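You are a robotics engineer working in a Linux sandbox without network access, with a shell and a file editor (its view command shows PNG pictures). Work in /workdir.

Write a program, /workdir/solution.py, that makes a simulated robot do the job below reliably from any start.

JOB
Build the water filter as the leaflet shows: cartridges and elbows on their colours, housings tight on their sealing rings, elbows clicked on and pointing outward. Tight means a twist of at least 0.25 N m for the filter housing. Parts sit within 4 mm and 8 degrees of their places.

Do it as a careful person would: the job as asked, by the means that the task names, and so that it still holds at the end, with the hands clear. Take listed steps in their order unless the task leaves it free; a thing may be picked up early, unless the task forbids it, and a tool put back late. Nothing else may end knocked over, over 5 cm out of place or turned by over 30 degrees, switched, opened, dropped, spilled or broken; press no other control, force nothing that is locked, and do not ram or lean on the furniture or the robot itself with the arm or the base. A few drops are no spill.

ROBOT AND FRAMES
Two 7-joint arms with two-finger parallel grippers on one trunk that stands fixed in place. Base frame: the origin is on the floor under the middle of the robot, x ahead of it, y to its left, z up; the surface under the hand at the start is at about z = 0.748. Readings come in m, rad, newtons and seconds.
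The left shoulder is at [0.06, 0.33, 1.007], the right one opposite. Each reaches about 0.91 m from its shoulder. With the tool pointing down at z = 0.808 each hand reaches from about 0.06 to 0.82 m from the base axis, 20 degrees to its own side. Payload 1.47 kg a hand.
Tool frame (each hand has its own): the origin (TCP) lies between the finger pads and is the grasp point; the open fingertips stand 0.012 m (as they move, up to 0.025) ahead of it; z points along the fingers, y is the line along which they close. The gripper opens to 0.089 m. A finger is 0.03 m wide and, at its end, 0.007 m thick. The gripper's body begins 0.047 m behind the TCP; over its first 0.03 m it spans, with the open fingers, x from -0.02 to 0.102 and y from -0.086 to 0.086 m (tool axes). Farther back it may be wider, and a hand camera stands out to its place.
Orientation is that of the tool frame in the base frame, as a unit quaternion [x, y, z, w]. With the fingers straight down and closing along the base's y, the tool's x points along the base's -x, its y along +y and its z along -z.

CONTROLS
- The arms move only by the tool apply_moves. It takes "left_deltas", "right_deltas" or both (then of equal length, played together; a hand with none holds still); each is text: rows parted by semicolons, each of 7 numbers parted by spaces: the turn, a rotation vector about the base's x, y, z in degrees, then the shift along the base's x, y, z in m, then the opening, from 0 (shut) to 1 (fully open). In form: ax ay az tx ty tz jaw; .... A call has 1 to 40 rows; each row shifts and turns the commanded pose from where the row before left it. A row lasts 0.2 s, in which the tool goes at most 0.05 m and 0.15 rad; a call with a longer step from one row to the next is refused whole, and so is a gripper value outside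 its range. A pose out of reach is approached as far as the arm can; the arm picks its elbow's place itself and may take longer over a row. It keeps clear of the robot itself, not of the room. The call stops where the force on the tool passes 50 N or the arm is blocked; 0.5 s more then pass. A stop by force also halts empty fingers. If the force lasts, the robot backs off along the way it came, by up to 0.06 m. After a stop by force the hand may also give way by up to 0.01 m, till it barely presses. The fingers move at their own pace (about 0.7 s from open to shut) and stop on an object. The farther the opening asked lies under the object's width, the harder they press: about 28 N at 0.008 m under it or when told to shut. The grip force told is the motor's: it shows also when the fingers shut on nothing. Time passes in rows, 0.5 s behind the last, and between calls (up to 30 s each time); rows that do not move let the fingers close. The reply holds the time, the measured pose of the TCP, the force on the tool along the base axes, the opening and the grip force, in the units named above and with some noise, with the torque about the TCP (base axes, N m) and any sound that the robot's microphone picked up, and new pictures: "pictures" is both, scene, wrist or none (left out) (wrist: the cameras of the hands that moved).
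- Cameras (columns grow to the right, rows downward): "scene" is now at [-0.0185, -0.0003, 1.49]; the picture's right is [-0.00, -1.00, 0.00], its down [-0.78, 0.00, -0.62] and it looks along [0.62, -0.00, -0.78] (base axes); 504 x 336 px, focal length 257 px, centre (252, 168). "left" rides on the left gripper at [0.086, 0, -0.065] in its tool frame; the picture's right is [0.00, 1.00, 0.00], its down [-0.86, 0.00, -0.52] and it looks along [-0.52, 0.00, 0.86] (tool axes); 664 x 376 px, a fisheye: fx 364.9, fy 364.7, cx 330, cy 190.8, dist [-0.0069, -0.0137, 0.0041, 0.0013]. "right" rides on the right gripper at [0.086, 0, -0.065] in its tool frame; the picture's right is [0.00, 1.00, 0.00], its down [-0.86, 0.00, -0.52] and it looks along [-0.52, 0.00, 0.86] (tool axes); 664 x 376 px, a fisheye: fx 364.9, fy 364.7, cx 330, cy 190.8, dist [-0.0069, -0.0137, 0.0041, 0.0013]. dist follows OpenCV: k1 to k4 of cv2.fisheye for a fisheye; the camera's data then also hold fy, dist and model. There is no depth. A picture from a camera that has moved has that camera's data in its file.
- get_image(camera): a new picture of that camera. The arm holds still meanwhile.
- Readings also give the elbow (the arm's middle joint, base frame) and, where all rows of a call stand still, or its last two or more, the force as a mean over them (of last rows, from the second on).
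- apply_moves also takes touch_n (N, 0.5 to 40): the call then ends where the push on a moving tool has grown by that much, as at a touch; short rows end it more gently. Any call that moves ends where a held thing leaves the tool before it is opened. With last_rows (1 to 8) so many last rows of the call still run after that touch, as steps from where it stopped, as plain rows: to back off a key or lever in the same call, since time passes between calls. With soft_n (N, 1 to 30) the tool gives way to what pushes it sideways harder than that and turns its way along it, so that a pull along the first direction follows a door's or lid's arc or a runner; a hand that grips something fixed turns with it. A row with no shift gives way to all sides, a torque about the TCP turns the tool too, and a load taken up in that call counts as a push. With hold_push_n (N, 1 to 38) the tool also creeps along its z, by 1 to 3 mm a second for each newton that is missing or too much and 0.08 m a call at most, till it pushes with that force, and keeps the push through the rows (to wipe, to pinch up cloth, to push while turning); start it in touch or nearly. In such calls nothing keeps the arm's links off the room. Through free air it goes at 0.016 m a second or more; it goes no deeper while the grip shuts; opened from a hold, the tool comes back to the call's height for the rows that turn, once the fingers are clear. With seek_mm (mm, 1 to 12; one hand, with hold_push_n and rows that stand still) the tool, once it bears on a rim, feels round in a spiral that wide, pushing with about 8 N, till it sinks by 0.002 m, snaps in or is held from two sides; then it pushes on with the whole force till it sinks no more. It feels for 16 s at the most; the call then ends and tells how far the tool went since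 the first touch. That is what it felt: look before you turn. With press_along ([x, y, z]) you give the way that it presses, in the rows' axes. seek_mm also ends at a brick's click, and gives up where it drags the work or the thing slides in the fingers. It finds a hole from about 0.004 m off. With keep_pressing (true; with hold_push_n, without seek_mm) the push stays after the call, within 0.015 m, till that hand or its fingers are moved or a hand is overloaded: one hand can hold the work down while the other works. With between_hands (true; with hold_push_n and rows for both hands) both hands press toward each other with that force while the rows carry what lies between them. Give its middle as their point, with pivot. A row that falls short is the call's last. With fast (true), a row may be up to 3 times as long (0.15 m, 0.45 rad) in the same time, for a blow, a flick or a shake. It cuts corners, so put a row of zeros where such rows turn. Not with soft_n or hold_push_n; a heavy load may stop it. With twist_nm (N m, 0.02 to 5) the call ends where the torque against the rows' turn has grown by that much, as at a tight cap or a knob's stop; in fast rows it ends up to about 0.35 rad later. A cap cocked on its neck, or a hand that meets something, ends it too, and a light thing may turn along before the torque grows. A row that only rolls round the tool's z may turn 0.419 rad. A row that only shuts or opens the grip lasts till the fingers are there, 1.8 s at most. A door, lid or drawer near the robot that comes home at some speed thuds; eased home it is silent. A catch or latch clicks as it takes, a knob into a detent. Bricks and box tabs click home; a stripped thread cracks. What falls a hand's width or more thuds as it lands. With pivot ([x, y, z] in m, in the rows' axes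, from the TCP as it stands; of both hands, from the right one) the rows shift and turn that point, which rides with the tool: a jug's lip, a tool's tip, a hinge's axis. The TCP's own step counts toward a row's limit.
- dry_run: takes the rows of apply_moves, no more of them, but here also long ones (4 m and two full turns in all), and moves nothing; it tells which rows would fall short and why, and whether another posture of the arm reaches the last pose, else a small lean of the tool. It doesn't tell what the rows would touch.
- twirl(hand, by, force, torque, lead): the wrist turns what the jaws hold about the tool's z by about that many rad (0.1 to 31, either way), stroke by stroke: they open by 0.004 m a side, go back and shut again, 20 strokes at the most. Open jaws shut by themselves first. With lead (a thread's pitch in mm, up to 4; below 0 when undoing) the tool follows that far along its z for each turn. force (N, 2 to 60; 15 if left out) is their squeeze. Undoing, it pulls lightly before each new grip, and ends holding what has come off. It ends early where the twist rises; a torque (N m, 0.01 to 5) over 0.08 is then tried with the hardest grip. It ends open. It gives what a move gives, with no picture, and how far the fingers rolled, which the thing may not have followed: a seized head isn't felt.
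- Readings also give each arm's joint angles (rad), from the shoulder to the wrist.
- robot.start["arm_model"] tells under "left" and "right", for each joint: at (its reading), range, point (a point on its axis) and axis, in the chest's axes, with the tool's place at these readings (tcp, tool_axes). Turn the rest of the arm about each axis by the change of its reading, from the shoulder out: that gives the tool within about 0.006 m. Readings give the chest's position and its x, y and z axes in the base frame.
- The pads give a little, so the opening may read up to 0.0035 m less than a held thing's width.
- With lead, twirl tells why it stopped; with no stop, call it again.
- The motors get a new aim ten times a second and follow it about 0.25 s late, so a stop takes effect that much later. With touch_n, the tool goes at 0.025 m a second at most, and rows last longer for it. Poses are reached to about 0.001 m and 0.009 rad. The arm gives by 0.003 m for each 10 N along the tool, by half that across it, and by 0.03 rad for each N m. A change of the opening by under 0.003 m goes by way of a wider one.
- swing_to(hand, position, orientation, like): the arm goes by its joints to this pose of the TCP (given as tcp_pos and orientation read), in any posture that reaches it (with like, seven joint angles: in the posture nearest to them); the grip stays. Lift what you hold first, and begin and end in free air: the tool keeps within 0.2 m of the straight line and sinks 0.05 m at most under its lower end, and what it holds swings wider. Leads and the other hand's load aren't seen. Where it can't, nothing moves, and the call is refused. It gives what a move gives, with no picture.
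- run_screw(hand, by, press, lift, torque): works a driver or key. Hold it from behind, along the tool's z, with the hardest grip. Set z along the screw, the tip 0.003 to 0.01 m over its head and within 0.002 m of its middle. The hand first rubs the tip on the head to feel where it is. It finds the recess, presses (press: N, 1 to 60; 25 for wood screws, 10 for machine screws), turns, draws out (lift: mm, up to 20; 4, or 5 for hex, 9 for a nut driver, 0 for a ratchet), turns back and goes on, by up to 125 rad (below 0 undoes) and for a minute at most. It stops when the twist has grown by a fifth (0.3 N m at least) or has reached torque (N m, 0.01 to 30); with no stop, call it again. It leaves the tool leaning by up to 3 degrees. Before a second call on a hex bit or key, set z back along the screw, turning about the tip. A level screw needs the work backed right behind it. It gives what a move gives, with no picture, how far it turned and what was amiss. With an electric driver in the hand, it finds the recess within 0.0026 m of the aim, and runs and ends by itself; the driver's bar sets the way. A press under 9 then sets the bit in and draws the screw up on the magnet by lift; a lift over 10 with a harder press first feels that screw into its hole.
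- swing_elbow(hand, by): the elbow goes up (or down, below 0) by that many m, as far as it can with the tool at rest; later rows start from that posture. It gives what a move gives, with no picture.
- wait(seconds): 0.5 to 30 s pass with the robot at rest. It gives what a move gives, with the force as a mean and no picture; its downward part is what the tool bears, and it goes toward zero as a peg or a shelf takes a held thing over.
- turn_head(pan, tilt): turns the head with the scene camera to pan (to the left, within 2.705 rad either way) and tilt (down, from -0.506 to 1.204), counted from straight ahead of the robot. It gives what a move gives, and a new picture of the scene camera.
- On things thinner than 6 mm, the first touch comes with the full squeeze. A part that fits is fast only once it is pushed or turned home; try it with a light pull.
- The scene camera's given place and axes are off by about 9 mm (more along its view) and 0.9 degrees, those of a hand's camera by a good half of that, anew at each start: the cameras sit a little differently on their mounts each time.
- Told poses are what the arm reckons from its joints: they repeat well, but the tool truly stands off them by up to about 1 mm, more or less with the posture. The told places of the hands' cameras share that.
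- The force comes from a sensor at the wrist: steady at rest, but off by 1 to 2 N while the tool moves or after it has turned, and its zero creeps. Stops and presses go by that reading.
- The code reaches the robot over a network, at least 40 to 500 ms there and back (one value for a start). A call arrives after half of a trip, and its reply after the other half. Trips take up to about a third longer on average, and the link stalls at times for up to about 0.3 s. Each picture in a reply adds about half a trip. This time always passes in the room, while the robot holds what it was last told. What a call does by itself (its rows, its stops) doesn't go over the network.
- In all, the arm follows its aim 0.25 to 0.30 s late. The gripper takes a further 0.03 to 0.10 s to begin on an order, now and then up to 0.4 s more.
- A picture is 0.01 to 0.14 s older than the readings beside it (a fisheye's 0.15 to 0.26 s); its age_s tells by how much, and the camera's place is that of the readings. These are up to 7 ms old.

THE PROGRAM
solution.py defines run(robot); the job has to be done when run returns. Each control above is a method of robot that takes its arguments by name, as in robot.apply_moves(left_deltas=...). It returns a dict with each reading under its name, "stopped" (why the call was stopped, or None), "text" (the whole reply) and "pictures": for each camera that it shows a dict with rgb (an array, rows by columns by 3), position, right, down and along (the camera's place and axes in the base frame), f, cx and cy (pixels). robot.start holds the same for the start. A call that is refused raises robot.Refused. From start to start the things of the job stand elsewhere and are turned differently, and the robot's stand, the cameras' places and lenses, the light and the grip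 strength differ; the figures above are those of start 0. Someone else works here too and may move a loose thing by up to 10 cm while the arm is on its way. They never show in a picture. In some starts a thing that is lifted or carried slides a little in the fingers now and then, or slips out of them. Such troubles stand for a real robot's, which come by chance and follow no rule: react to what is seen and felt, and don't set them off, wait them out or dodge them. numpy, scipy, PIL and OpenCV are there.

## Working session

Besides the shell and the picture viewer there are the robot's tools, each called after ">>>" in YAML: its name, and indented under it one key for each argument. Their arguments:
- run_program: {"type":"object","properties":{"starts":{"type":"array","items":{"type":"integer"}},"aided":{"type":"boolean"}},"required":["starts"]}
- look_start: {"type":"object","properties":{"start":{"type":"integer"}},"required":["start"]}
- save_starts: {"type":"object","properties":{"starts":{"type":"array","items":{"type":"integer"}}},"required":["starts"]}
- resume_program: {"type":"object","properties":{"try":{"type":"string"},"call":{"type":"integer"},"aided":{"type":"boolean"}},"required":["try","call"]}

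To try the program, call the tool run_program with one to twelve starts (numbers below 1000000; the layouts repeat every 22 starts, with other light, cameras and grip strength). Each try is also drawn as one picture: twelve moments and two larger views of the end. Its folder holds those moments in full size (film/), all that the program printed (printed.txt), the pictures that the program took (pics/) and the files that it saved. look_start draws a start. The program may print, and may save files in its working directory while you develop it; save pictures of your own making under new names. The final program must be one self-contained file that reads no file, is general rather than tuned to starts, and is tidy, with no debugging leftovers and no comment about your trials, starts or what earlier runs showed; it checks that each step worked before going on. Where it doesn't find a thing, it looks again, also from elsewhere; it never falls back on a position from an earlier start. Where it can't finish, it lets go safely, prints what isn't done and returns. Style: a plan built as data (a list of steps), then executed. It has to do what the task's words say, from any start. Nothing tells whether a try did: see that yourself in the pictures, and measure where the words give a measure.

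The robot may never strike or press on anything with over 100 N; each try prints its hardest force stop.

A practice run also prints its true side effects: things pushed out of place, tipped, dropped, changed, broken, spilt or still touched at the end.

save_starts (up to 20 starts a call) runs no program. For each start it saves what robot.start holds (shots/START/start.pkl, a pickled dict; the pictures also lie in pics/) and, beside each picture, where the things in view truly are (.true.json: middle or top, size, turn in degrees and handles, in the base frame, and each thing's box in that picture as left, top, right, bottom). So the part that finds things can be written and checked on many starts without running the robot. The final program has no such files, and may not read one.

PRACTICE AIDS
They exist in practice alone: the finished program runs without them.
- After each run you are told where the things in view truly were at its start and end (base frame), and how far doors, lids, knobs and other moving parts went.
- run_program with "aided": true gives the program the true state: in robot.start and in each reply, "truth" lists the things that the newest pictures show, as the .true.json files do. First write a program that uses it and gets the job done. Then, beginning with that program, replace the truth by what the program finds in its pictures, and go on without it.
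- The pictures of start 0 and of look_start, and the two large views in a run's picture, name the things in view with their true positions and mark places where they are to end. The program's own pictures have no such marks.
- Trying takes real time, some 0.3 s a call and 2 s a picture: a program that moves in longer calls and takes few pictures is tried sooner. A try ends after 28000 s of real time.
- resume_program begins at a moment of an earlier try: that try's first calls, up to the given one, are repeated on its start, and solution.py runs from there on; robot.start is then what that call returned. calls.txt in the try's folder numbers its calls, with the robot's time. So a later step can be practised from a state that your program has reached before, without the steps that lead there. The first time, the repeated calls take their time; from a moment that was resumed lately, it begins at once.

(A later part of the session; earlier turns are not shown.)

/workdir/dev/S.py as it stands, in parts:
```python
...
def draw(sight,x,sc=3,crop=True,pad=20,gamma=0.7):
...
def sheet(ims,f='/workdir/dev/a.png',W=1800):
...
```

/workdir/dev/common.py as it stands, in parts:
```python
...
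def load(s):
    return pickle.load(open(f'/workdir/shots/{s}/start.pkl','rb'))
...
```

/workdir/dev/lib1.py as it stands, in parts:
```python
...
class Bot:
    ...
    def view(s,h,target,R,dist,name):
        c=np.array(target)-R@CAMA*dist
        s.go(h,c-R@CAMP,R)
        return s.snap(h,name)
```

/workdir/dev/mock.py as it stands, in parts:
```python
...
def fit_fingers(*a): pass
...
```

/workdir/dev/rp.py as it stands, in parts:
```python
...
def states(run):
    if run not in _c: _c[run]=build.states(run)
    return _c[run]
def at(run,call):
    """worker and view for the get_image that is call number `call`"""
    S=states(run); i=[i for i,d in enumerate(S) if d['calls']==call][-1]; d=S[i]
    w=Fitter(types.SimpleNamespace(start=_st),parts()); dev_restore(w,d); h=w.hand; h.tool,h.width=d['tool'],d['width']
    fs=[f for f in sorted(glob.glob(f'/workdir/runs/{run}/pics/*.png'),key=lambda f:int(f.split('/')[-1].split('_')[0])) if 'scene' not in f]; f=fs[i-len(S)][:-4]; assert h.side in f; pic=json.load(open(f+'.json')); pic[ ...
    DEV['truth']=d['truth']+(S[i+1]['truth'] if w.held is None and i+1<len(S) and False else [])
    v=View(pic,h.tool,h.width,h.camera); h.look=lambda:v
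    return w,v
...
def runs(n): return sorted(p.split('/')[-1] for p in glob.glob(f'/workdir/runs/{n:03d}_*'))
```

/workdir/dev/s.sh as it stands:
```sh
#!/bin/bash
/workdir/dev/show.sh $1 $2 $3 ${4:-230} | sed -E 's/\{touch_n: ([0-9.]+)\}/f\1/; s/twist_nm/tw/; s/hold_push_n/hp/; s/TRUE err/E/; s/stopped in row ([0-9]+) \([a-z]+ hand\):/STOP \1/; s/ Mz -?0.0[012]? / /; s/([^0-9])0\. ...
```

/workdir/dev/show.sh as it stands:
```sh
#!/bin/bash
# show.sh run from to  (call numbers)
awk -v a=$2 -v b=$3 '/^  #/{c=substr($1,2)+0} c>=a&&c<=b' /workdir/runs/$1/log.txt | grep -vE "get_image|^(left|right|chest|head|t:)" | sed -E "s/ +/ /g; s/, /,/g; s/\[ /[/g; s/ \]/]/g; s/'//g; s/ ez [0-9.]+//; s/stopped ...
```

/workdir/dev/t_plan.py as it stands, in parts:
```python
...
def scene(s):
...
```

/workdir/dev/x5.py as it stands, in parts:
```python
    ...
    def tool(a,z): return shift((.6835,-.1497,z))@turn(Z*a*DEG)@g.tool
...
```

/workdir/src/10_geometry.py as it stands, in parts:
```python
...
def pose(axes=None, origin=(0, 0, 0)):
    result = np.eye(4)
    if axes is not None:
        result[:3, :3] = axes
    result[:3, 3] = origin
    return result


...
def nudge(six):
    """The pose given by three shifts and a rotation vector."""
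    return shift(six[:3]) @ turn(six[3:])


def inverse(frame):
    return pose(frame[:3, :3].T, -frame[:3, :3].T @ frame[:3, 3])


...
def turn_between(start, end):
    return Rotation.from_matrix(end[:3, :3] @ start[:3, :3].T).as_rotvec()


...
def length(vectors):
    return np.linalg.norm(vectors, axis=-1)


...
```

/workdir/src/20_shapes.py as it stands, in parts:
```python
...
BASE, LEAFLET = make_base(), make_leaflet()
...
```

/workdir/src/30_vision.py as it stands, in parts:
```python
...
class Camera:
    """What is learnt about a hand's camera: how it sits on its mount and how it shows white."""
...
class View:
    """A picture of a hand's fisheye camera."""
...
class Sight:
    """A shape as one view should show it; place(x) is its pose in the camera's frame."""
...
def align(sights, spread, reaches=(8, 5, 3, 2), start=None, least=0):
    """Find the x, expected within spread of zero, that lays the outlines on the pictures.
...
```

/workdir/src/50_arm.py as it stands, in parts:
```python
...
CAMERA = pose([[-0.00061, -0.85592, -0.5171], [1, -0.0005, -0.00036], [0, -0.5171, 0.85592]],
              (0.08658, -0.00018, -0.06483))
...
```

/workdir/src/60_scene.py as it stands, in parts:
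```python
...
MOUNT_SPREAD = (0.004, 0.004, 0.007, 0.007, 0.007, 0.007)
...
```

```bash
cd /workdir/dev; sleep 60; cat /tmp/fit_b.txt; for k in ring cartridge elbow housing; do echo -n "$k: "; grep -h "^VERIFY.*$k" ../runs/016*/log.txt | sed -E "s/.*$k ([0-9.]+) .*/\1/" | sort -n | head -8 | tr '\n' ' '; echo; done; ./s.sh 016_start30 110 116; grep -h "left the tool" ../runs/016*/log.txt | grep "#" | sed -E 's/ F .*stopped in/ /; s/\(.*one//'
```

```text
('confirm', 'cartridge') 46 err50/90 1.3 2.2 score10/50 0.71 0.85 tilt90 0.8 yaw90 0.0 t 0.9
     16/23#162 0.05 [ 22  22 -13] 71 0 | 16/30#339 0.29 [ 2 13  0] 0 0
('confirm', 'elbow') 64 err50/90 1.5 4.0 score10/50 0.43 0.71 tilt90 1.1 yaw90 45.6 t 1.1
     16/22#74 0.47 [3 2 1] -1 -46 | 16/22#77 0.42 [4 2 1] 0 -46 | 16/22#79 0.41 [4 2 1] 0 -46 | 16/22#81 0.42 [4 2 1] 0 -46 | 16/22#83 0.42 [4 2 1] 0 -46 | 16/23#82 0.45 [ 0 -2  1] 0 -38 | 16/27#90 0.48 [-4 -1  1] -1 -45 | 16/27#93 0.43 [-4 -1  1] -1 -45 | 16/27#95 0.44 [-4 -1  1] -1 -45 | 16/28#93 0.44 [-1 -2  1] 0 -51 | 16/28#112 0.46 [-2 -3  1] 1 -38 | 16/30#64 0.49 [0 5 1] -179 -0 | 16/30#90 0.46 [0 3 2] -179 -23 | 16/30#92 0.48 [0 3 3] -180 -16 | 16/30#124 0.08 [-17  -2   9] -143 0 | 16/30#150 0.43 [ 0 -4  0] 0 -51 | 16/30#169 0.44 [ 0 -4  0] 0 -49
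('confirm', 'housing') 82 err50/90 1.4 2.1 score10/50 0.63 0.69 tilt90 0.4 yaw90 0.0 t 1.4
     16/22#189 0.68 [ 1  0 -3] 1 0 | 16/22#203 0.74 [ 3 -1 -3] -0 0 | 16/22#373 0.68 [ 1  1 -4] 1 0 | 16/23#262 0.12 [1 2 1] -1 0 | 16/23#268 0.11 [1 2 0] -0 0 | 16/23#274 0.12 [1 2 1] 0 0 | 16/23#280 0.12 [1 2 0] -0 0 | 16/23#286 0.12 [1 2 1] -0 0 | 16/23#292 0.12 [1 2 1] 0 0
('confirm', 'ring') 38 err50/90 1.1 1.9 score10/50 0.84 0.86 tilt90 0.7 yaw90 0.0 t 1.0
     16/30#264 0.00 [   0 -234    8] 0 0
('inspect', 'cartridge') 73 err50/90 1.3 2.1 score10/50 0.71 0.77 tilt90 1.2 yaw90 0.0 t 1.4
     16/25#153 0.68 [4 0 3] 2 0 | 16/25#155 0.60 [8 0 8] 2 0
('inspect', 'elbow') 103 err50/90 1.3 2.1 score10/50 0.50 0.72 tilt90 131.8 yaw90 1.5 t 2.4
     16/27#32 0.57 [-1  2  5] 6 -0 | 16/30#68 0.37 [1 0 2] -177 2 | 16/30#70 0.41 [1 1 4] -174 -1 | 16/30#76 0.42 [2 2 4] -176 -8 | 16/30#78 0.46 [2 3 5] -175 -9 | 16/30#97 0.39 [1 2 3] -176 -13 | 16/30#99 0.38 [2 1 4] -176 -8 | 16/30#101 0.50 [1 1 4] -173 -9 | 16/30#107 0.48 [1 2 5] -174 -9 | 16/30#109 0.49 [1 2 5] -172 -9 | 16/30#117 0.36 [3 3 4] -163 -4 | 16/30#119 0.35 [2 2 3] -165 -5
('inspect', 'housing') 106 err50/90 1.4 2.2 score10/50 0.52 0.64 tilt90 0.7 yaw90 0.0 t 3.0
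     16/22#193 0.58 [ 0 -1 -5] 0 0 | 16/22#207 0.72 [ 2  5 -2] 1 0 | 16/22#209 0.75 [ 2  5 -2] 0 0 | 16/22#212 0.51 [ 2  5 -2] -1 0 | 16/22#377 0.60 [-1 -1 -5] 0 0 | 16/22#379 0.63 [ 0 -1 -4] 0 0 | 16/22#382 0.57 [ 0  0 -4] -1 0
('inspect', 'ring') 70 err50/90 1.1 1.7 score10/50 0.71 0.78 tilt90 0.7 yaw90 0.0 t 1.6
     16/22#139 0.79 [ 0  1 -3] 0 0 | 16/30#257 0.41 [ -1 -88  27] 23 0
('sight', 'base') 380 err50/90 1.4 2.4 score10/50 0.71 0.82 tilt90 0.0 yaw90 0.4 t 0.6
     16/22#139 0.79 [ 0  1 -5] 0 -0 | 16/22#141 0.82 [-1  1 -4] 0 -0 | 16/22#146 0.82 [ 0  1 -5] 0 -0 | 16/22#207 0.71 [ 1  3 -3] 0 -0 | 16/22#209 0.72 [ 2  3 -3] 0 -1 | 16/22#212 0.77 [ 2  3 -3] 0 -1 | 16/22#377 0.60 [ 3 -2 -1] 0 0 | 16/22#382 0.65 [ 4 -2  0] 0 0 | 16/22#424 0.82 [ 3  0 -3] 0 0 | 16/32#261 0.63 [ -1 -12   0] 0 -0
ring: 0.07673 0.07819 0.09225 0.1032 0.7497 0.786 0.7913 0.7981 
cartridge: 0.6955 0.7035 0.7173 0.7221 0.7231 0.73 0.7306 0.7331 
elbow: 0.04686 0.3165 0.3996 0.589 0.6024 0.6328 0.6423 0.6603 
housing: 0.5661 0.5664 0.5699 0.5901 0.5994 0.6063 0.6081 0.6116 
 #110 l n5 p [.66,.1863,.8523] F [.1,-.2,.1] w .0192 27.6 T[.666,.193,.832] 174/-122
 #111 l n17 f3 p [.6602,.1862,.8501] F [.3,-.1,.6] w .0192 27.7 TOUCH 4 T[.666,.193,.83] 174/-122
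lowered red elbow .018
 #112 l n3 {hp: 5,seek_mm: 4} p [.6681,.1917,.8442] F [.4,.7,.1] w .0192 28.1 STOP 3 it sank and bears again,or is held from two sides {the left tool went since the first touch: [.0
sought red elbow .012
 #113 l n10 {hp: 15} p [.6695,.1914,.8357] F [-.6,1.5,14.0] w .0192 27.9 T[.676,.198,.816] 173/-122
 #114 l n10 {hp: 20} p [.6712,.1903,.8355] F [-.7,.8,19.2] w .0192 27.6 T[.677,.197,.816] 174/-122
 #115 l n10 {hp: 26} p [.6739,.1923,.8302] F [1.0,4.4,25.8] Mz -.03 w .0192 27.5 T[.682,.2,.812] 166/-122
 #116 l n10 f3 p [.6737,.1922,.8307] F [-.1,.2,.9] w .0192 28 TOUCH 1 T[.681,.2,.813] 166/-122
  #222 t657 l n24  p [0.5712, -0.101, 1.0045]  row 10 (left hand): the held thing left the tool {'heard': 'thud'} T[0.574, -0.132, 0.809] 0/-135
  #65 t189 l n2  p [0.524, 0.0307, 0.7852]  row 2 (left hand): the held thing left the tool  T[0.524, 0.03, 0.771] 1/-90
  #31 t124 l n40  p [0.5024, 0.0099, 0.9094]  row 17 (left hand): the held thing left the tool {'heard': 'thud'} T[0.292, 0.002, 0.757] 90/-23
  #49 t178 r n39  p [0.3333, -0.0188, 0.9107]  row 23 (right hand): the held thing left the tool {'heard': 'thud'} T[0.462, 0.081, 0.764] 180/98
  #182 t638 r n27  p [0.3701, -0.197, 0.8325]  row 25 (right hand): the held thing left the tool {'heard': 'thud'} T[0.402, -0.055, 0.76] 67/121
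  #348 t1080 l n35  p [0.5331, 0.3299, 0.9466]  row 7 (left hand): the held thing left the tool  T[0.34, 0.281, 0.75] 0/-125
  #376 t962 r n15  p [0.3436, -0.2078, 0.964]  row 8 (right hand): the held thing left the tool  T[0.682, -0.047, 0.807] 15/-120
  #533 t1293 l n34  p [0.7851, 0.3333, 0.9074]  row 8 (left hand): the held thing left the tool  T[0.827, 0.275, 0.765] 90/-87
  #727 t1738 l n15  p [0.3885, 0.2515, 0.9641]  row 9 (left hand): the held thing left the tool  T[0.353, -0.004, 0.788] 0/-11
```

```bash
cd /workdir/dev; grep -h "^calibrate" ../runs/016*/log.txt | sed -E 's/ +/ /g' | cut -c10-130; ./s.sh 016_start22 137 141 | cut -c1-130; for a in "33 371 376" "33 528 533" "33 722 727" "30 343 348"; do set -- $a; ./s.sh 016_start$1 $2 $3 | grep -E "leg|n2 |left the"| cut -c1-140; done
```

```text
 [ 0.6 1.8 -3.1 -2. 8.1 -7.1] [ 0.5 1.8 -3.1 -2.1 8.4 -8.2 -0.5 0.2 -0.3 -0. -0. 1.5] 0.9014
 [ -1.3 0.9 -13.3 2.2 1.6 -1.5] [ -1.6 1.5 -13.9 7.5 4.7 -0.1 0.4 2.3 -4.2 0. 0. -1. ] 0.8702
 [-1.1 2.2 2.4 -7.7 2. -1.2] [ -0.7 2. 2.5 -10.6 -1.2 -0.3 -0.9 -1.1 0.4 0. 0. -1. ] 0.8761
 [-3.3 1.6 -7.3 -1.5 0.1 8.2] [-3.8 1.5 -7.2 -2.7 4.4 8.3 -0.2 0.3 -0.4 -0. -0. -0.7] 0.8781
 [ 2.2 -2.6 -3.3 -2.3 2.1 -5.5] [ 3.1 -3.2 -2.9 -8.5 -4.9 -4. -1.6 -2.2 -0. 0. 0. -1.6] 0.8868
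 [ 2.4 3.3 -6.2 2.9 5.3 -2.2] [ 1.4 3.6 -6.4 7.1 11.7 -6.7 -0. 0.5 0.3 -0. 0. 0.3] 0.8801
 [-4.2 2.9 -0.5 -6.2 4.5 5.5] [ -4.2 2.5 -0.3 -11. 5.4 6. 0.9 -1.5 0.3 -0. 0. -0.9] 0.9405
 [ 0.5 1. -9.2 0.4 -4.7 7.9] [ 0.8 0.7 -9.1 -2.5 -7.1 8.4 -1.2 0.5 0.2 -0. 0. 0.7] 0.9393
 [-3.1 1.2 2.4 -2.1 -0.2 2.3] [-2.8 0.9 2.5 -5.1 -2.8 2.9 -0.4 -0.8 0.6 -0. 0. -0.7] 0.9483
 [ 1.2 -1. -7.4 5.2 1.2 -7. ] [ 1.6 -0.9 -7.5 5.6 -1.7 -5.5 -0.3 -0.6 -0.7 -0. -0. 2. ] 0.9378
 [ 4.6 1.7 2.5 -3.4 8.3 2.8] [ 5.7 1.4 2.7 -6.1 0.8 5.8 -1.4 -1.4 0.6 -0. -0. -2.4] 0.9454
 [ 4. 3.7 -1.3 6. 5.2 -6.1] [ 3.9 4.6 -1.7 16.2 6.8 -6. -0.1 -1. -0.4 -0. 0. -0.4] 0.9387
 [ 5.2 0.6 -10.7 1.5 0.8 -7.2] [ 6.5 0.6 -10.6 1.3 -9. -6.5 -2.5 -0.1 0.3 -0. -0. -0.4] 0.9072
 [-1.5 0.7 5.2 -1.4 1.1 -5. ] [-1.7 0.7 5.2 -1.4 2.9 -5.4 0.7 -0.1 0.1 -0. -0. 0.7] 0.8849
 [-0.5 3.1 1.9 2.5 5.7 6.7] [ 0.1 3.5 1.8 6.8 1.3 7.8 -0.6 1.1 0.3 -0. -0. -0.6] 0.9146
 [-0.1 -1.8 5.3 -0.6 3.7 3.2] [-0.3 -1.9 5.3 -1.4 5.8 4. -0.5 -0.5 0.5 -0. 0. 0.2] 0.9117
 [ -2. 0.1 -12.5 2.2 4. 0.2] [ -1.5 -0.1 -12.5 0.2 1.3 1.5 -0.5 -0.8 0.3 -0. -0. -1.3] 0.8814
 [-1.3 2.1 3.1 -5. -5.2 -5.5] [-0.8 2.1 3.1 -4.6 -9.1 -4.6 0.2 -0.2 0. -0. -0. 0. ] 0.8823
 [ 3.7 1.8 0.6 -5.7 4.8 -1.6] [ 4.3 1.6 0.8 -8. -0.3 -1.3 -1.2 -0.7 0.6 0. 0. -0.4] 0.943
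 [ 5.7 0.8 4.3 -3. 5.4 -3.9] [ 6.3 0.8 4.4 -3.8 0.8 -2.8 -0.9 0.4 0.3 0. -0. 0.3] 0.9474
 [ 0.1 1.6 -10.7 4. 5.5 -3.2] [ -0.2 2. -10.9 8.4 6.8 -4.3 0.1 1.5 -0.1 -0. 0. 0.6] 0.9322
 [-1.1 2.2 -5.1 4.5 1.1 -0.5] [-1.4 2.5 -5.2 8.1 3.9 -0.4 0.4 -0.4 -0. -0. 0. -0.6] 0.9343
 [ 0.7 6.8 -4.9 0.2 4.3 -5.7] [ 1. 7. -4.9 3. 2.1 -4.7 -0.5 0.5 -0.2 0. -0. -0.1] 0.8866
 [ 4. -4. -3.3 2.7 4.2 0.9] [ 5. -4.4 -3.1 -1.2 -2.3 3.5 -1. -0.2 0.1 -0. -0. 0.8] 0.8767
 #137 r n2 p [.5235,-.0506,.7816] F [-.1,-.1,.1] w .0589 2.7 T[.525,-.05,.771] 2/-90
 #138 r n18 p [.6822,-.048,.8477] F [.1,.0,.0] w .0589 2.8 T[.683,-.049,.837] 1/-120
inspect ring .790 [-.200 .300 -.166] [1.3 -.1 -0.] E [-.2 .9 -2.8] at [.683,-.049,.837] tilt 1/.7 yaw -120.0
sight base .770 [-1.4 1. -4.6] [-.167 -.258 .054] E [-.3 .8 -4.6] [.67,.04,.79] -90.0
line up [-1.3 1. -18.7]
 #140 r n6 p [.6803,-.0469,.8286] F [.2,.0,-.2] w .0589 3.1 T[.682,-.048,.818] 0/-120
inspect ring .780 [.075 -.032 -.398] [.050 -.394 -.000] E [-1.1 .9 -2.5] at [.682,-.048,.818] tilt 0/.3 yaw -120.0
sight base .805 [-.4 .2 -4.3] [-.127 -.29 -.026] E [-.6 .9 -4.3] [.67,.04,.79] -90.0
line up [.086 .066 .216]
leg housing right tilt 0 w .059 cost .000 .000 .001 to [.344 -.208 .748] [0. 0. 1.] False
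 #375 r n2 p [.3438,-.2082,.8372] F [-.1,.0,.0] w .0583 27.7 T[.682,-.047,.807] 15/-120
 #376 r n15 p [.3436,-.2078,.964] F [.1,.0,-.1] w 0 20.9 STOP 8 the held thing left the tool T[.682,-.047,.807] 15/-120
SETBACK the right hand STOP 8 the held thing left the tool; the commanded pose is now the measured one
leg black cartridge left tilt 120 w .034 cost .108 .287 3.156 to [.352 -.004 .766] [-.5 -.866 0.] False
 #532 l n2 p [.8013,.3482,.7788] F [.1,.1,-.1] w .0343 27.4 T[.828,.348,.765] 90/-90
 #533 l n34 p [.7851,.3333,.9074] F [.2,-.6,.4] Mz .04 w 0 17.2 STOP 8 the held thing left the tool T[.827,.275,.765] 90/-87
SETBACK the left hand STOP 8 the held thing left the tool; the commanded pose is now the measured one
leg housing left tilt 0 w .059 cost .000 .000 .001 to [.388 .252 .748] [0. 0. 1.] False
 #726 l n2 p [.388,.2523,.8376] F [.5,.2,-.1] w .0583 27.8 T[.353,-.004,.788] 0/-11
 #727 l n15 p [.3885,.2515,.9641] F [.4,.0,-.2] w 0 21.2 STOP 9 the held thing left the tool T[.353,-.004,.788] 0/-11
SETBACK the left hand STOP 9 the held thing left the tool; the commanded pose is now the measured one
leg blue cartridge left tilt 15 w .034 cost .025 .251 .276 to [.34 -.004 .748] [0. 0. 1.] False
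 #347 l n2 p [.5341,.3332,.8325] F [.1,-.1,-.1] w .0352 27.8 T[.34,.281,.75] 0/-125
 #348 l n35 p [.5331,.3299,.9466] F [.1,-.7,.1] w 0 22.6 STOP 7 the held thing left the tool T[.34,.281,.75] 0/-125
SETBACK the left hand STOP 7 the held thing left the tool; the commanded pose is now the measured one
```

```bash
cd /workdir/dev; export OMP_NUM_THREADS=1 OPENBLAS_NUM_THREADS=1; cat > t1.py <<'E'
from rp import *
import S
run='016_start22'; S_=states(run)[:10]; V=[at(run,d['calls']) for d in S_]; w=V[-1][0]; views=[v for _,v in V][5:]
print([v.width for v in views],[v.focal for v in views[:1]],[1000*(inverse(CAMERA)@inverse(v.tool)@v.told)[:3,3] for v in views])
cam=w.hands[1].camera; fingers,m=fit_fingers(cam,views); ims=[draw(fingers,m,sc=2.5)]
base=w.scene.base
sights = [Sight(view, BASE.shape,lambda x, view=view: inverse(view.told @ nudge(x[:6])) @ base @ nudge(x[6:])) for view in views]
for ss in ([fingers,*sights],sights):
    x,s=align(ss, MOUNT_SPREAD + (0.01, 0.01, 1e-5, 1e-4, 1e-4, 0.05),(12, 8, 6, 4, 3, 2), np.r_[m, np.zeros(6)]); print(x*1000,s)
    ims.append(draw(fingers,x,sc=2.5)); print(1000*align([fingers],MOUNT_SPREAD,(4,3,2),x[:6])[0],align([fingers],MOUNT_SPREAD,(4,3,2),x[:6])[1],align([fingers],MOUNT_SPREAD,(4,3,2),m)[1])
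sheet(ims[:2],W=1500)
E
python t1.py
```

```text
[0.0888, 0.0888, 0.0888, 0.0888, 0.0888] [array([364.9, 364.7])] [array([ 0.2, -1.3,  5.6]), array([ 0.2, -0.9,  5.5]), array([ 0.4, -0.9,  5.7]), array([ 0.2, -1.2,  5.4]), array([1.2, 0.5, 6.1])]
[ -1.5   4.2 -18.1  10.4   4.8   0.4   0.3   1.1  -0.    0.    0.   -2.1] 0.8144534005312773
[ -1.3   1.9 -15.1   0.7   1.5  -2. ] 0.563536818039995 0.9912338127700634
[ -0.9   0.7 -19.    1.    3.   -1.2  -0.2   0.3  -0.   -0.   -0.    0.3] 0.8776898192817111
[ -1.3   0.9 -13.3   2.2   1.7  -1.5] 0.9912105791320842 0.9912338127700634
```

View /workdir/dev/a.png

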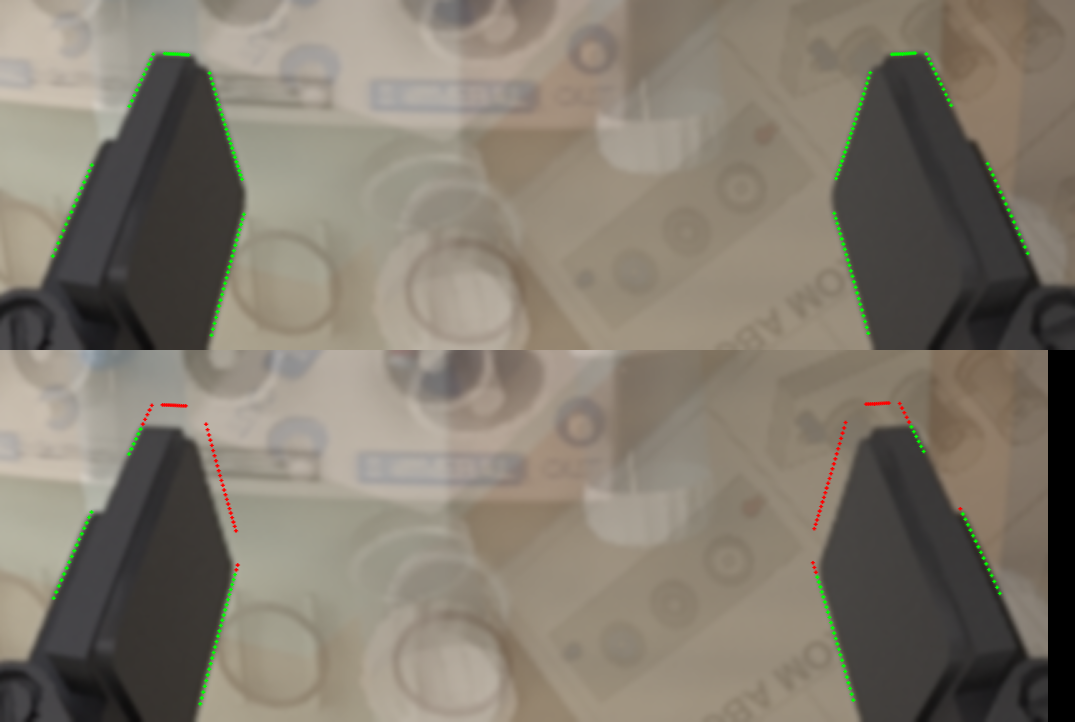

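```bash
cd /workdir/dev; export OMP_NUM_THREADS=1 OPENBLAS_NUM_THREADS=1; cat > t1.py <<'E'
from rp import *
import S
def off(v): d=inverse(CAMERA)@inverse(v.tool)@v.told; return np.r_[1000*d[:3,3],1000*turn_between(pose(),d),1000*(v.told-v.tool@CAMERA)[:3,3]]
for run in runs(16):
    S_=states(run); print(run[-2:],*[off(at(run,S_[i]['calls'])[1])[:6] for i in (0,5)])
run='016_start22'
for d in states(run)[5::9]:
    w,v=at(run,d['calls']); print(d['calls'],w.hand.side,off(v),v.tool[:3,2])
for s in range(40):
    st=common.load(s)
    for h in ('left','right'):
        o=off(View(st['pictures'][h],pose(Rotation.from_quat(st[h+'_orientation']).as_matrix(),st[h+'_tcp_pos']),.08,Camera()))
        if length(o[:3])>1: print(s,h,o)
E
python t1.py
```

```text
22 [ 0.2 -1.   0.1  1.2  2.  -1. ] [ 0.2 -1.3  5.6 -0.   1.   0.2]
23 [ 0.2 -0.8 -0.1  0.7 -0.3  0.2] [ 0.  -1.9  0.4  0.3 -1.  -0.9]
24 [-0.2 -0.5 -0.2  0.7 -1.3 -1.3] [-0.4 -1.1  0.1  0.6 -1.4 -0.4]
25 [-0.4 -0.9 -0.3 -0.  -0.8 -2.2] [-1.1 -1.2  0.2 -1.  -1.3 -0.9]
26 [ 1.   1.2 -0.4  0.6 -0.6 -1.4] [ 1.   1.1  0.1 -0.   1.8  0.2]
27 [-0.3  0.6 -0.1 -1.6 -0.3 -0.6] [-0.5  1.7  0.1  0.5 -0.1 -0.7]
28 [ 0.9  0.5 -0.1 -0.6  0.6 -0.2] [ 1.   0.4  0.2  0.9  1.  -1. ]
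29 [-0.3  1.4 -0.3  0.2 -0.2  0.4] [-0.6  1.6  0.  -1.6  0.4  1.1]
30 [-0.9 -0.7 -0.2 -1.1  0.3  1.2] [-1.1 -0.  -0.2  1.7 -0.7  1.8]
31 [-0.1 -0.7 -0.2  1.6 -0.  -0.2] [-0.6 -0.5  0.   1.8 -0.5 -1.6]
32 [-0.3  1.  -0.3 -0.8 -0.9  1.2] [-0.4  1.9 -0.2  0.1 -0.7 -0.2]
33 [-0.6  0.1 -0.1 -0.5  0.6 -1.8] [-0.8  0.6 -0.1 -1.5  1.  -0.4]
17 right [ 0.2 -1.3  5.6 -0.   1.   0.2  1.4 -0.3 -5.6] [ 0.5 -0.  -0.9]
38 left [ 0.1 -0.8 -0.2  2.5  2.8  0.3  0.8 -0.3  0.2] [ 0.5 -0.1 -0.9]
72 left [ 0.5  1.   0.4  0.1 -0.6 -0.2  1.1 -0.2  0.1] [-0.  0. -1.]
97 left [-0.9 -0.  -0.2  2.6 -0.3 -0.1  0.9 -0.1  0.2] [ 0.  -0.2 -1. ]
130 left [-0.7 -0.2 -0.4  0.9 -0.2 -0.4  0.7 -0.2  0.2] [-0.1 -0.  -1. ]
162 left [-0.3 -0.5 -0.3  0.8 -0.4 -0.3  0.6 -0.3  0.2] [ 0.2 -0.2 -1. ]
193 right [ 1.1 -1.   5.1 -0.7  1.9 -0.2  1.4 -0.3 -5.1] [ 0.4  0.3 -0.9]
325 left [ 0.3 -0.6 -0.6  1.1  1.6  2.1  0.5 -0.5  0.4] [ 0.2 -0.1 -1. ]
0 left [ 1.1  0.6 -0.   1.2  2.5  0.5  0.5  1.1  0.3]
0 right [ 1.3  0.4  0.3  0.5  2.5 -1.7  0.5  1.3 -0. ]
1 left [ 1.   0.6  0.2  1.   1.9 -1.3  0.6  1.   0.1]
1 right [ 1.8  0.   0.3  0.6  1.5 -2.   0.2  1.8 -0.2]
2 right [-0.7 -0.6 -0.3 -0.5 -0.1 -1.8 -0.7 -0.7 -0. ]
3 left [-0.7  1.1  0.2 -0.  -0.1  0.5  1.1 -0.7  0.4]
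3 right [-1.1  0.8  0.5 -0.5  0.7  1.1  1.  -1.1 -0. ]
4 left [ 0.7  0.9  0.4  0.5  2.3 -0.8  1.   0.7  0.1]
4 right [ 0.6  1.   0.6  0.4  1.9 -0.7  1.2  0.6 -0. ]
5 left [ 1.1 -0.  -0.3  1.3 -0.   0.6 -0.2  1.1  0.3]
5 right [ 1.3 -0.3 -0.  -0.   0.9 -1.  -0.2  1.3 -0.1]
6 right [ 0.7  1.1  0.6  0.6 -1.   1.9  1.3  0.7  0.1]
7 left [-0.5  0.9  0.3  1.2 -0.3  0.3  0.9 -0.5  0.1]
7 right [-1.   1.   0.5 -0.   1.1 -0.4  1.1 -1.   0.1]
8 right [-1.4 -0.3  0.2 -0.7 -0.1 -0.6 -0.1 -1.4 -0.3]
9 left [-1.   1.   0.1 -0.4  1.8 -0.6  0.9 -1.   0.5]
9 right [-1.4  0.8  0.8 -0.4  1.2 -0.3  1.1 -1.4 -0.3]
10 left [1.6 0.5 0.1 1.1 1.1 0.2 0.5 1.6 0.2]
10 right [ 1.9  0.2 -0.1  0.4  2.5 -0.4  0.1  1.9  0.2]
11 left [-0.2  1.1  0.3 -1.8  1.8 -1.7  1.1 -0.2  0.3]
11 right [-0.   1.3  0.8 -1.3  2.6 -1.4  1.5 -0.  -0. ]
12 left [ 0.5 -0.8 -0.6  0.9  1.6 -0.4 -1.   0.5  0. ]
12 right [ 0.2 -1.1 -0.8  1.   0.5  0.  -1.4  0.2  0.1]
14 right [ 1.4 -0.2 -0.2 -0.4  2.2 -2.7 -0.2  1.4  0.1]
15 left [ 1.3  0.3  0.1 -0.9  0.5 -1.9  0.4  1.3  0.1]
15 right [ 1.7  0.1  0.3  0.1  0.4 -0.6  0.3  1.7 -0.2]
16 right [-1.4  0.4  0.2 -0.1 -0.7  0.9  0.4 -1.4 -0. ]
17 left [ 1.  -0.3 -0.4  1.  -1.3  2.  -0.4  1.   0.2]
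17 right [ 1.3 -0.4 -0.2  1.2 -1.7  0.9 -0.4  1.3 -0. ]
18 left [ 1.1 -0.6 -0.8 -1.1  0.2  0.1 -0.9  1.1  0.4]
18 right [ 0.7 -1.2 -0.7 -1.   1.  -1.4 -1.4  0.7 -0. ]
19 left [ 0.5 -2.  -0.1  0.1 -1.2  0.1 -1.7  0.5 -0.9]
20 right [-1.  -1.1 -0.6  1.2  2.3  0.8 -1.2 -1.  -0. ]
21 left [ 0.4 -1.3 -0.5  1.2 -2.   0.  -1.4  0.4 -0.2]
22 left [-0.2  1.1  0.5 -0.6 -0.2 -1.3  1.2 -0.2  0.2]
22 right [ 0.3  1.2  6.2  1.  -1.9 -0.4  4.2  0.4 -4.7]
23 left [ 0.2  1.8  0.5 -0.7  0.1 -0.9  1.8  0.2  0.5]
23 right [ 0.8  1.5  1.  -1.7 -0.3  0.1  1.8  0.8 -0.1]
24 right [ 0.5  1.3  0.5 -0.1  1.5 -1.4  1.4  0.5  0.3]
25 left [1.1 1.3 0.5 0.3 1.  0.3 1.4 1.1 0.3]
25 right [ 1.4  1.   1.1 -0.1  1.3 -1.1  1.5  1.4 -0.4]
26 right [-1.  -0.5 -0.1  0.5  0.4  1.6 -0.5 -1.  -0.2]
27 left [ 0.9 -0.2 -0.4  1.8  0.7  1.4 -0.4  0.9  0.2]
27 right [ 0.9 -0.6 -0.6  1.2  0.9 -1.  -0.8  0.9  0.2]
29 left [ 0.7 -0.5 -0.9  0.7 -0.1  0.2 -0.9  0.7  0.5]
29 right [ 1.1 -0.9 -0.4  0.3 -0.3  0.7 -1.   1.1 -0.1]
30 left [ 1.2  1.  -0.  -0.1  0.   1.3  0.9  1.2  0.6]
30 right [1.7 1.2 0.5 0.3 0.3 0.1 1.3 1.7 0.2]
31 left [ 1.   1.   0.6 -0.7 -0.3  0.4  1.2  1.  -0. ]
31 right [ 0.9  0.8  0.5 -1.7  0.5  0.2  1.   0.9 -0. ]
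32 right [ 0.5 -1.3 -0.6  0.3  1.6  0.5 -1.4  0.5 -0.1]
33 left [ 0.9 -0.6 -0.2  0.5  0.2 -1.5 -0.6  0.9 -0.1]
33 right [ 1.2 -0.4  0.2  0.7  0.3 -0.6 -0.3  1.2 -0.4]
34 left [ 0.3  1.4  0.4 -1.3  0.8 -1.1  1.4  0.3  0.3]
34 right [ 0.8  1.3  0.7 -1.3 -0.1 -0.2  1.5  0.8  0. ]
35 left [ 1.1  0.3 -0.   0.9  0.4  1.2  0.3  1.1  0.2]
35 right [ 1.8  0.2  0.3  0.2 -0.3  0.3  0.3  1.8 -0.1]
36 left [1.1 1.1 0.2 0.5 1.9 0.1 1.  1.1 0.4]
36 right [ 1.5  0.7  0.4  1.1  1.8 -0.4  0.8  1.5 -0. ]
37 right [-0.1 -1.1 -0.6 -2.7 -1.3 -0.2 -1.3 -0.1 -0.1]
38 right [-0.8  0.3  0.6  0.6 -1.1 -0.9  0.6 -0.8 -0.3]
39 left [ 1.1  0.5 -0.1 -1.1  0.1 -0.2  0.3  1.1  0.3]
39 right [ 1.4  0.3  0.4 -0.3 -0.5  0.   0.5  1.4 -0.2]
```

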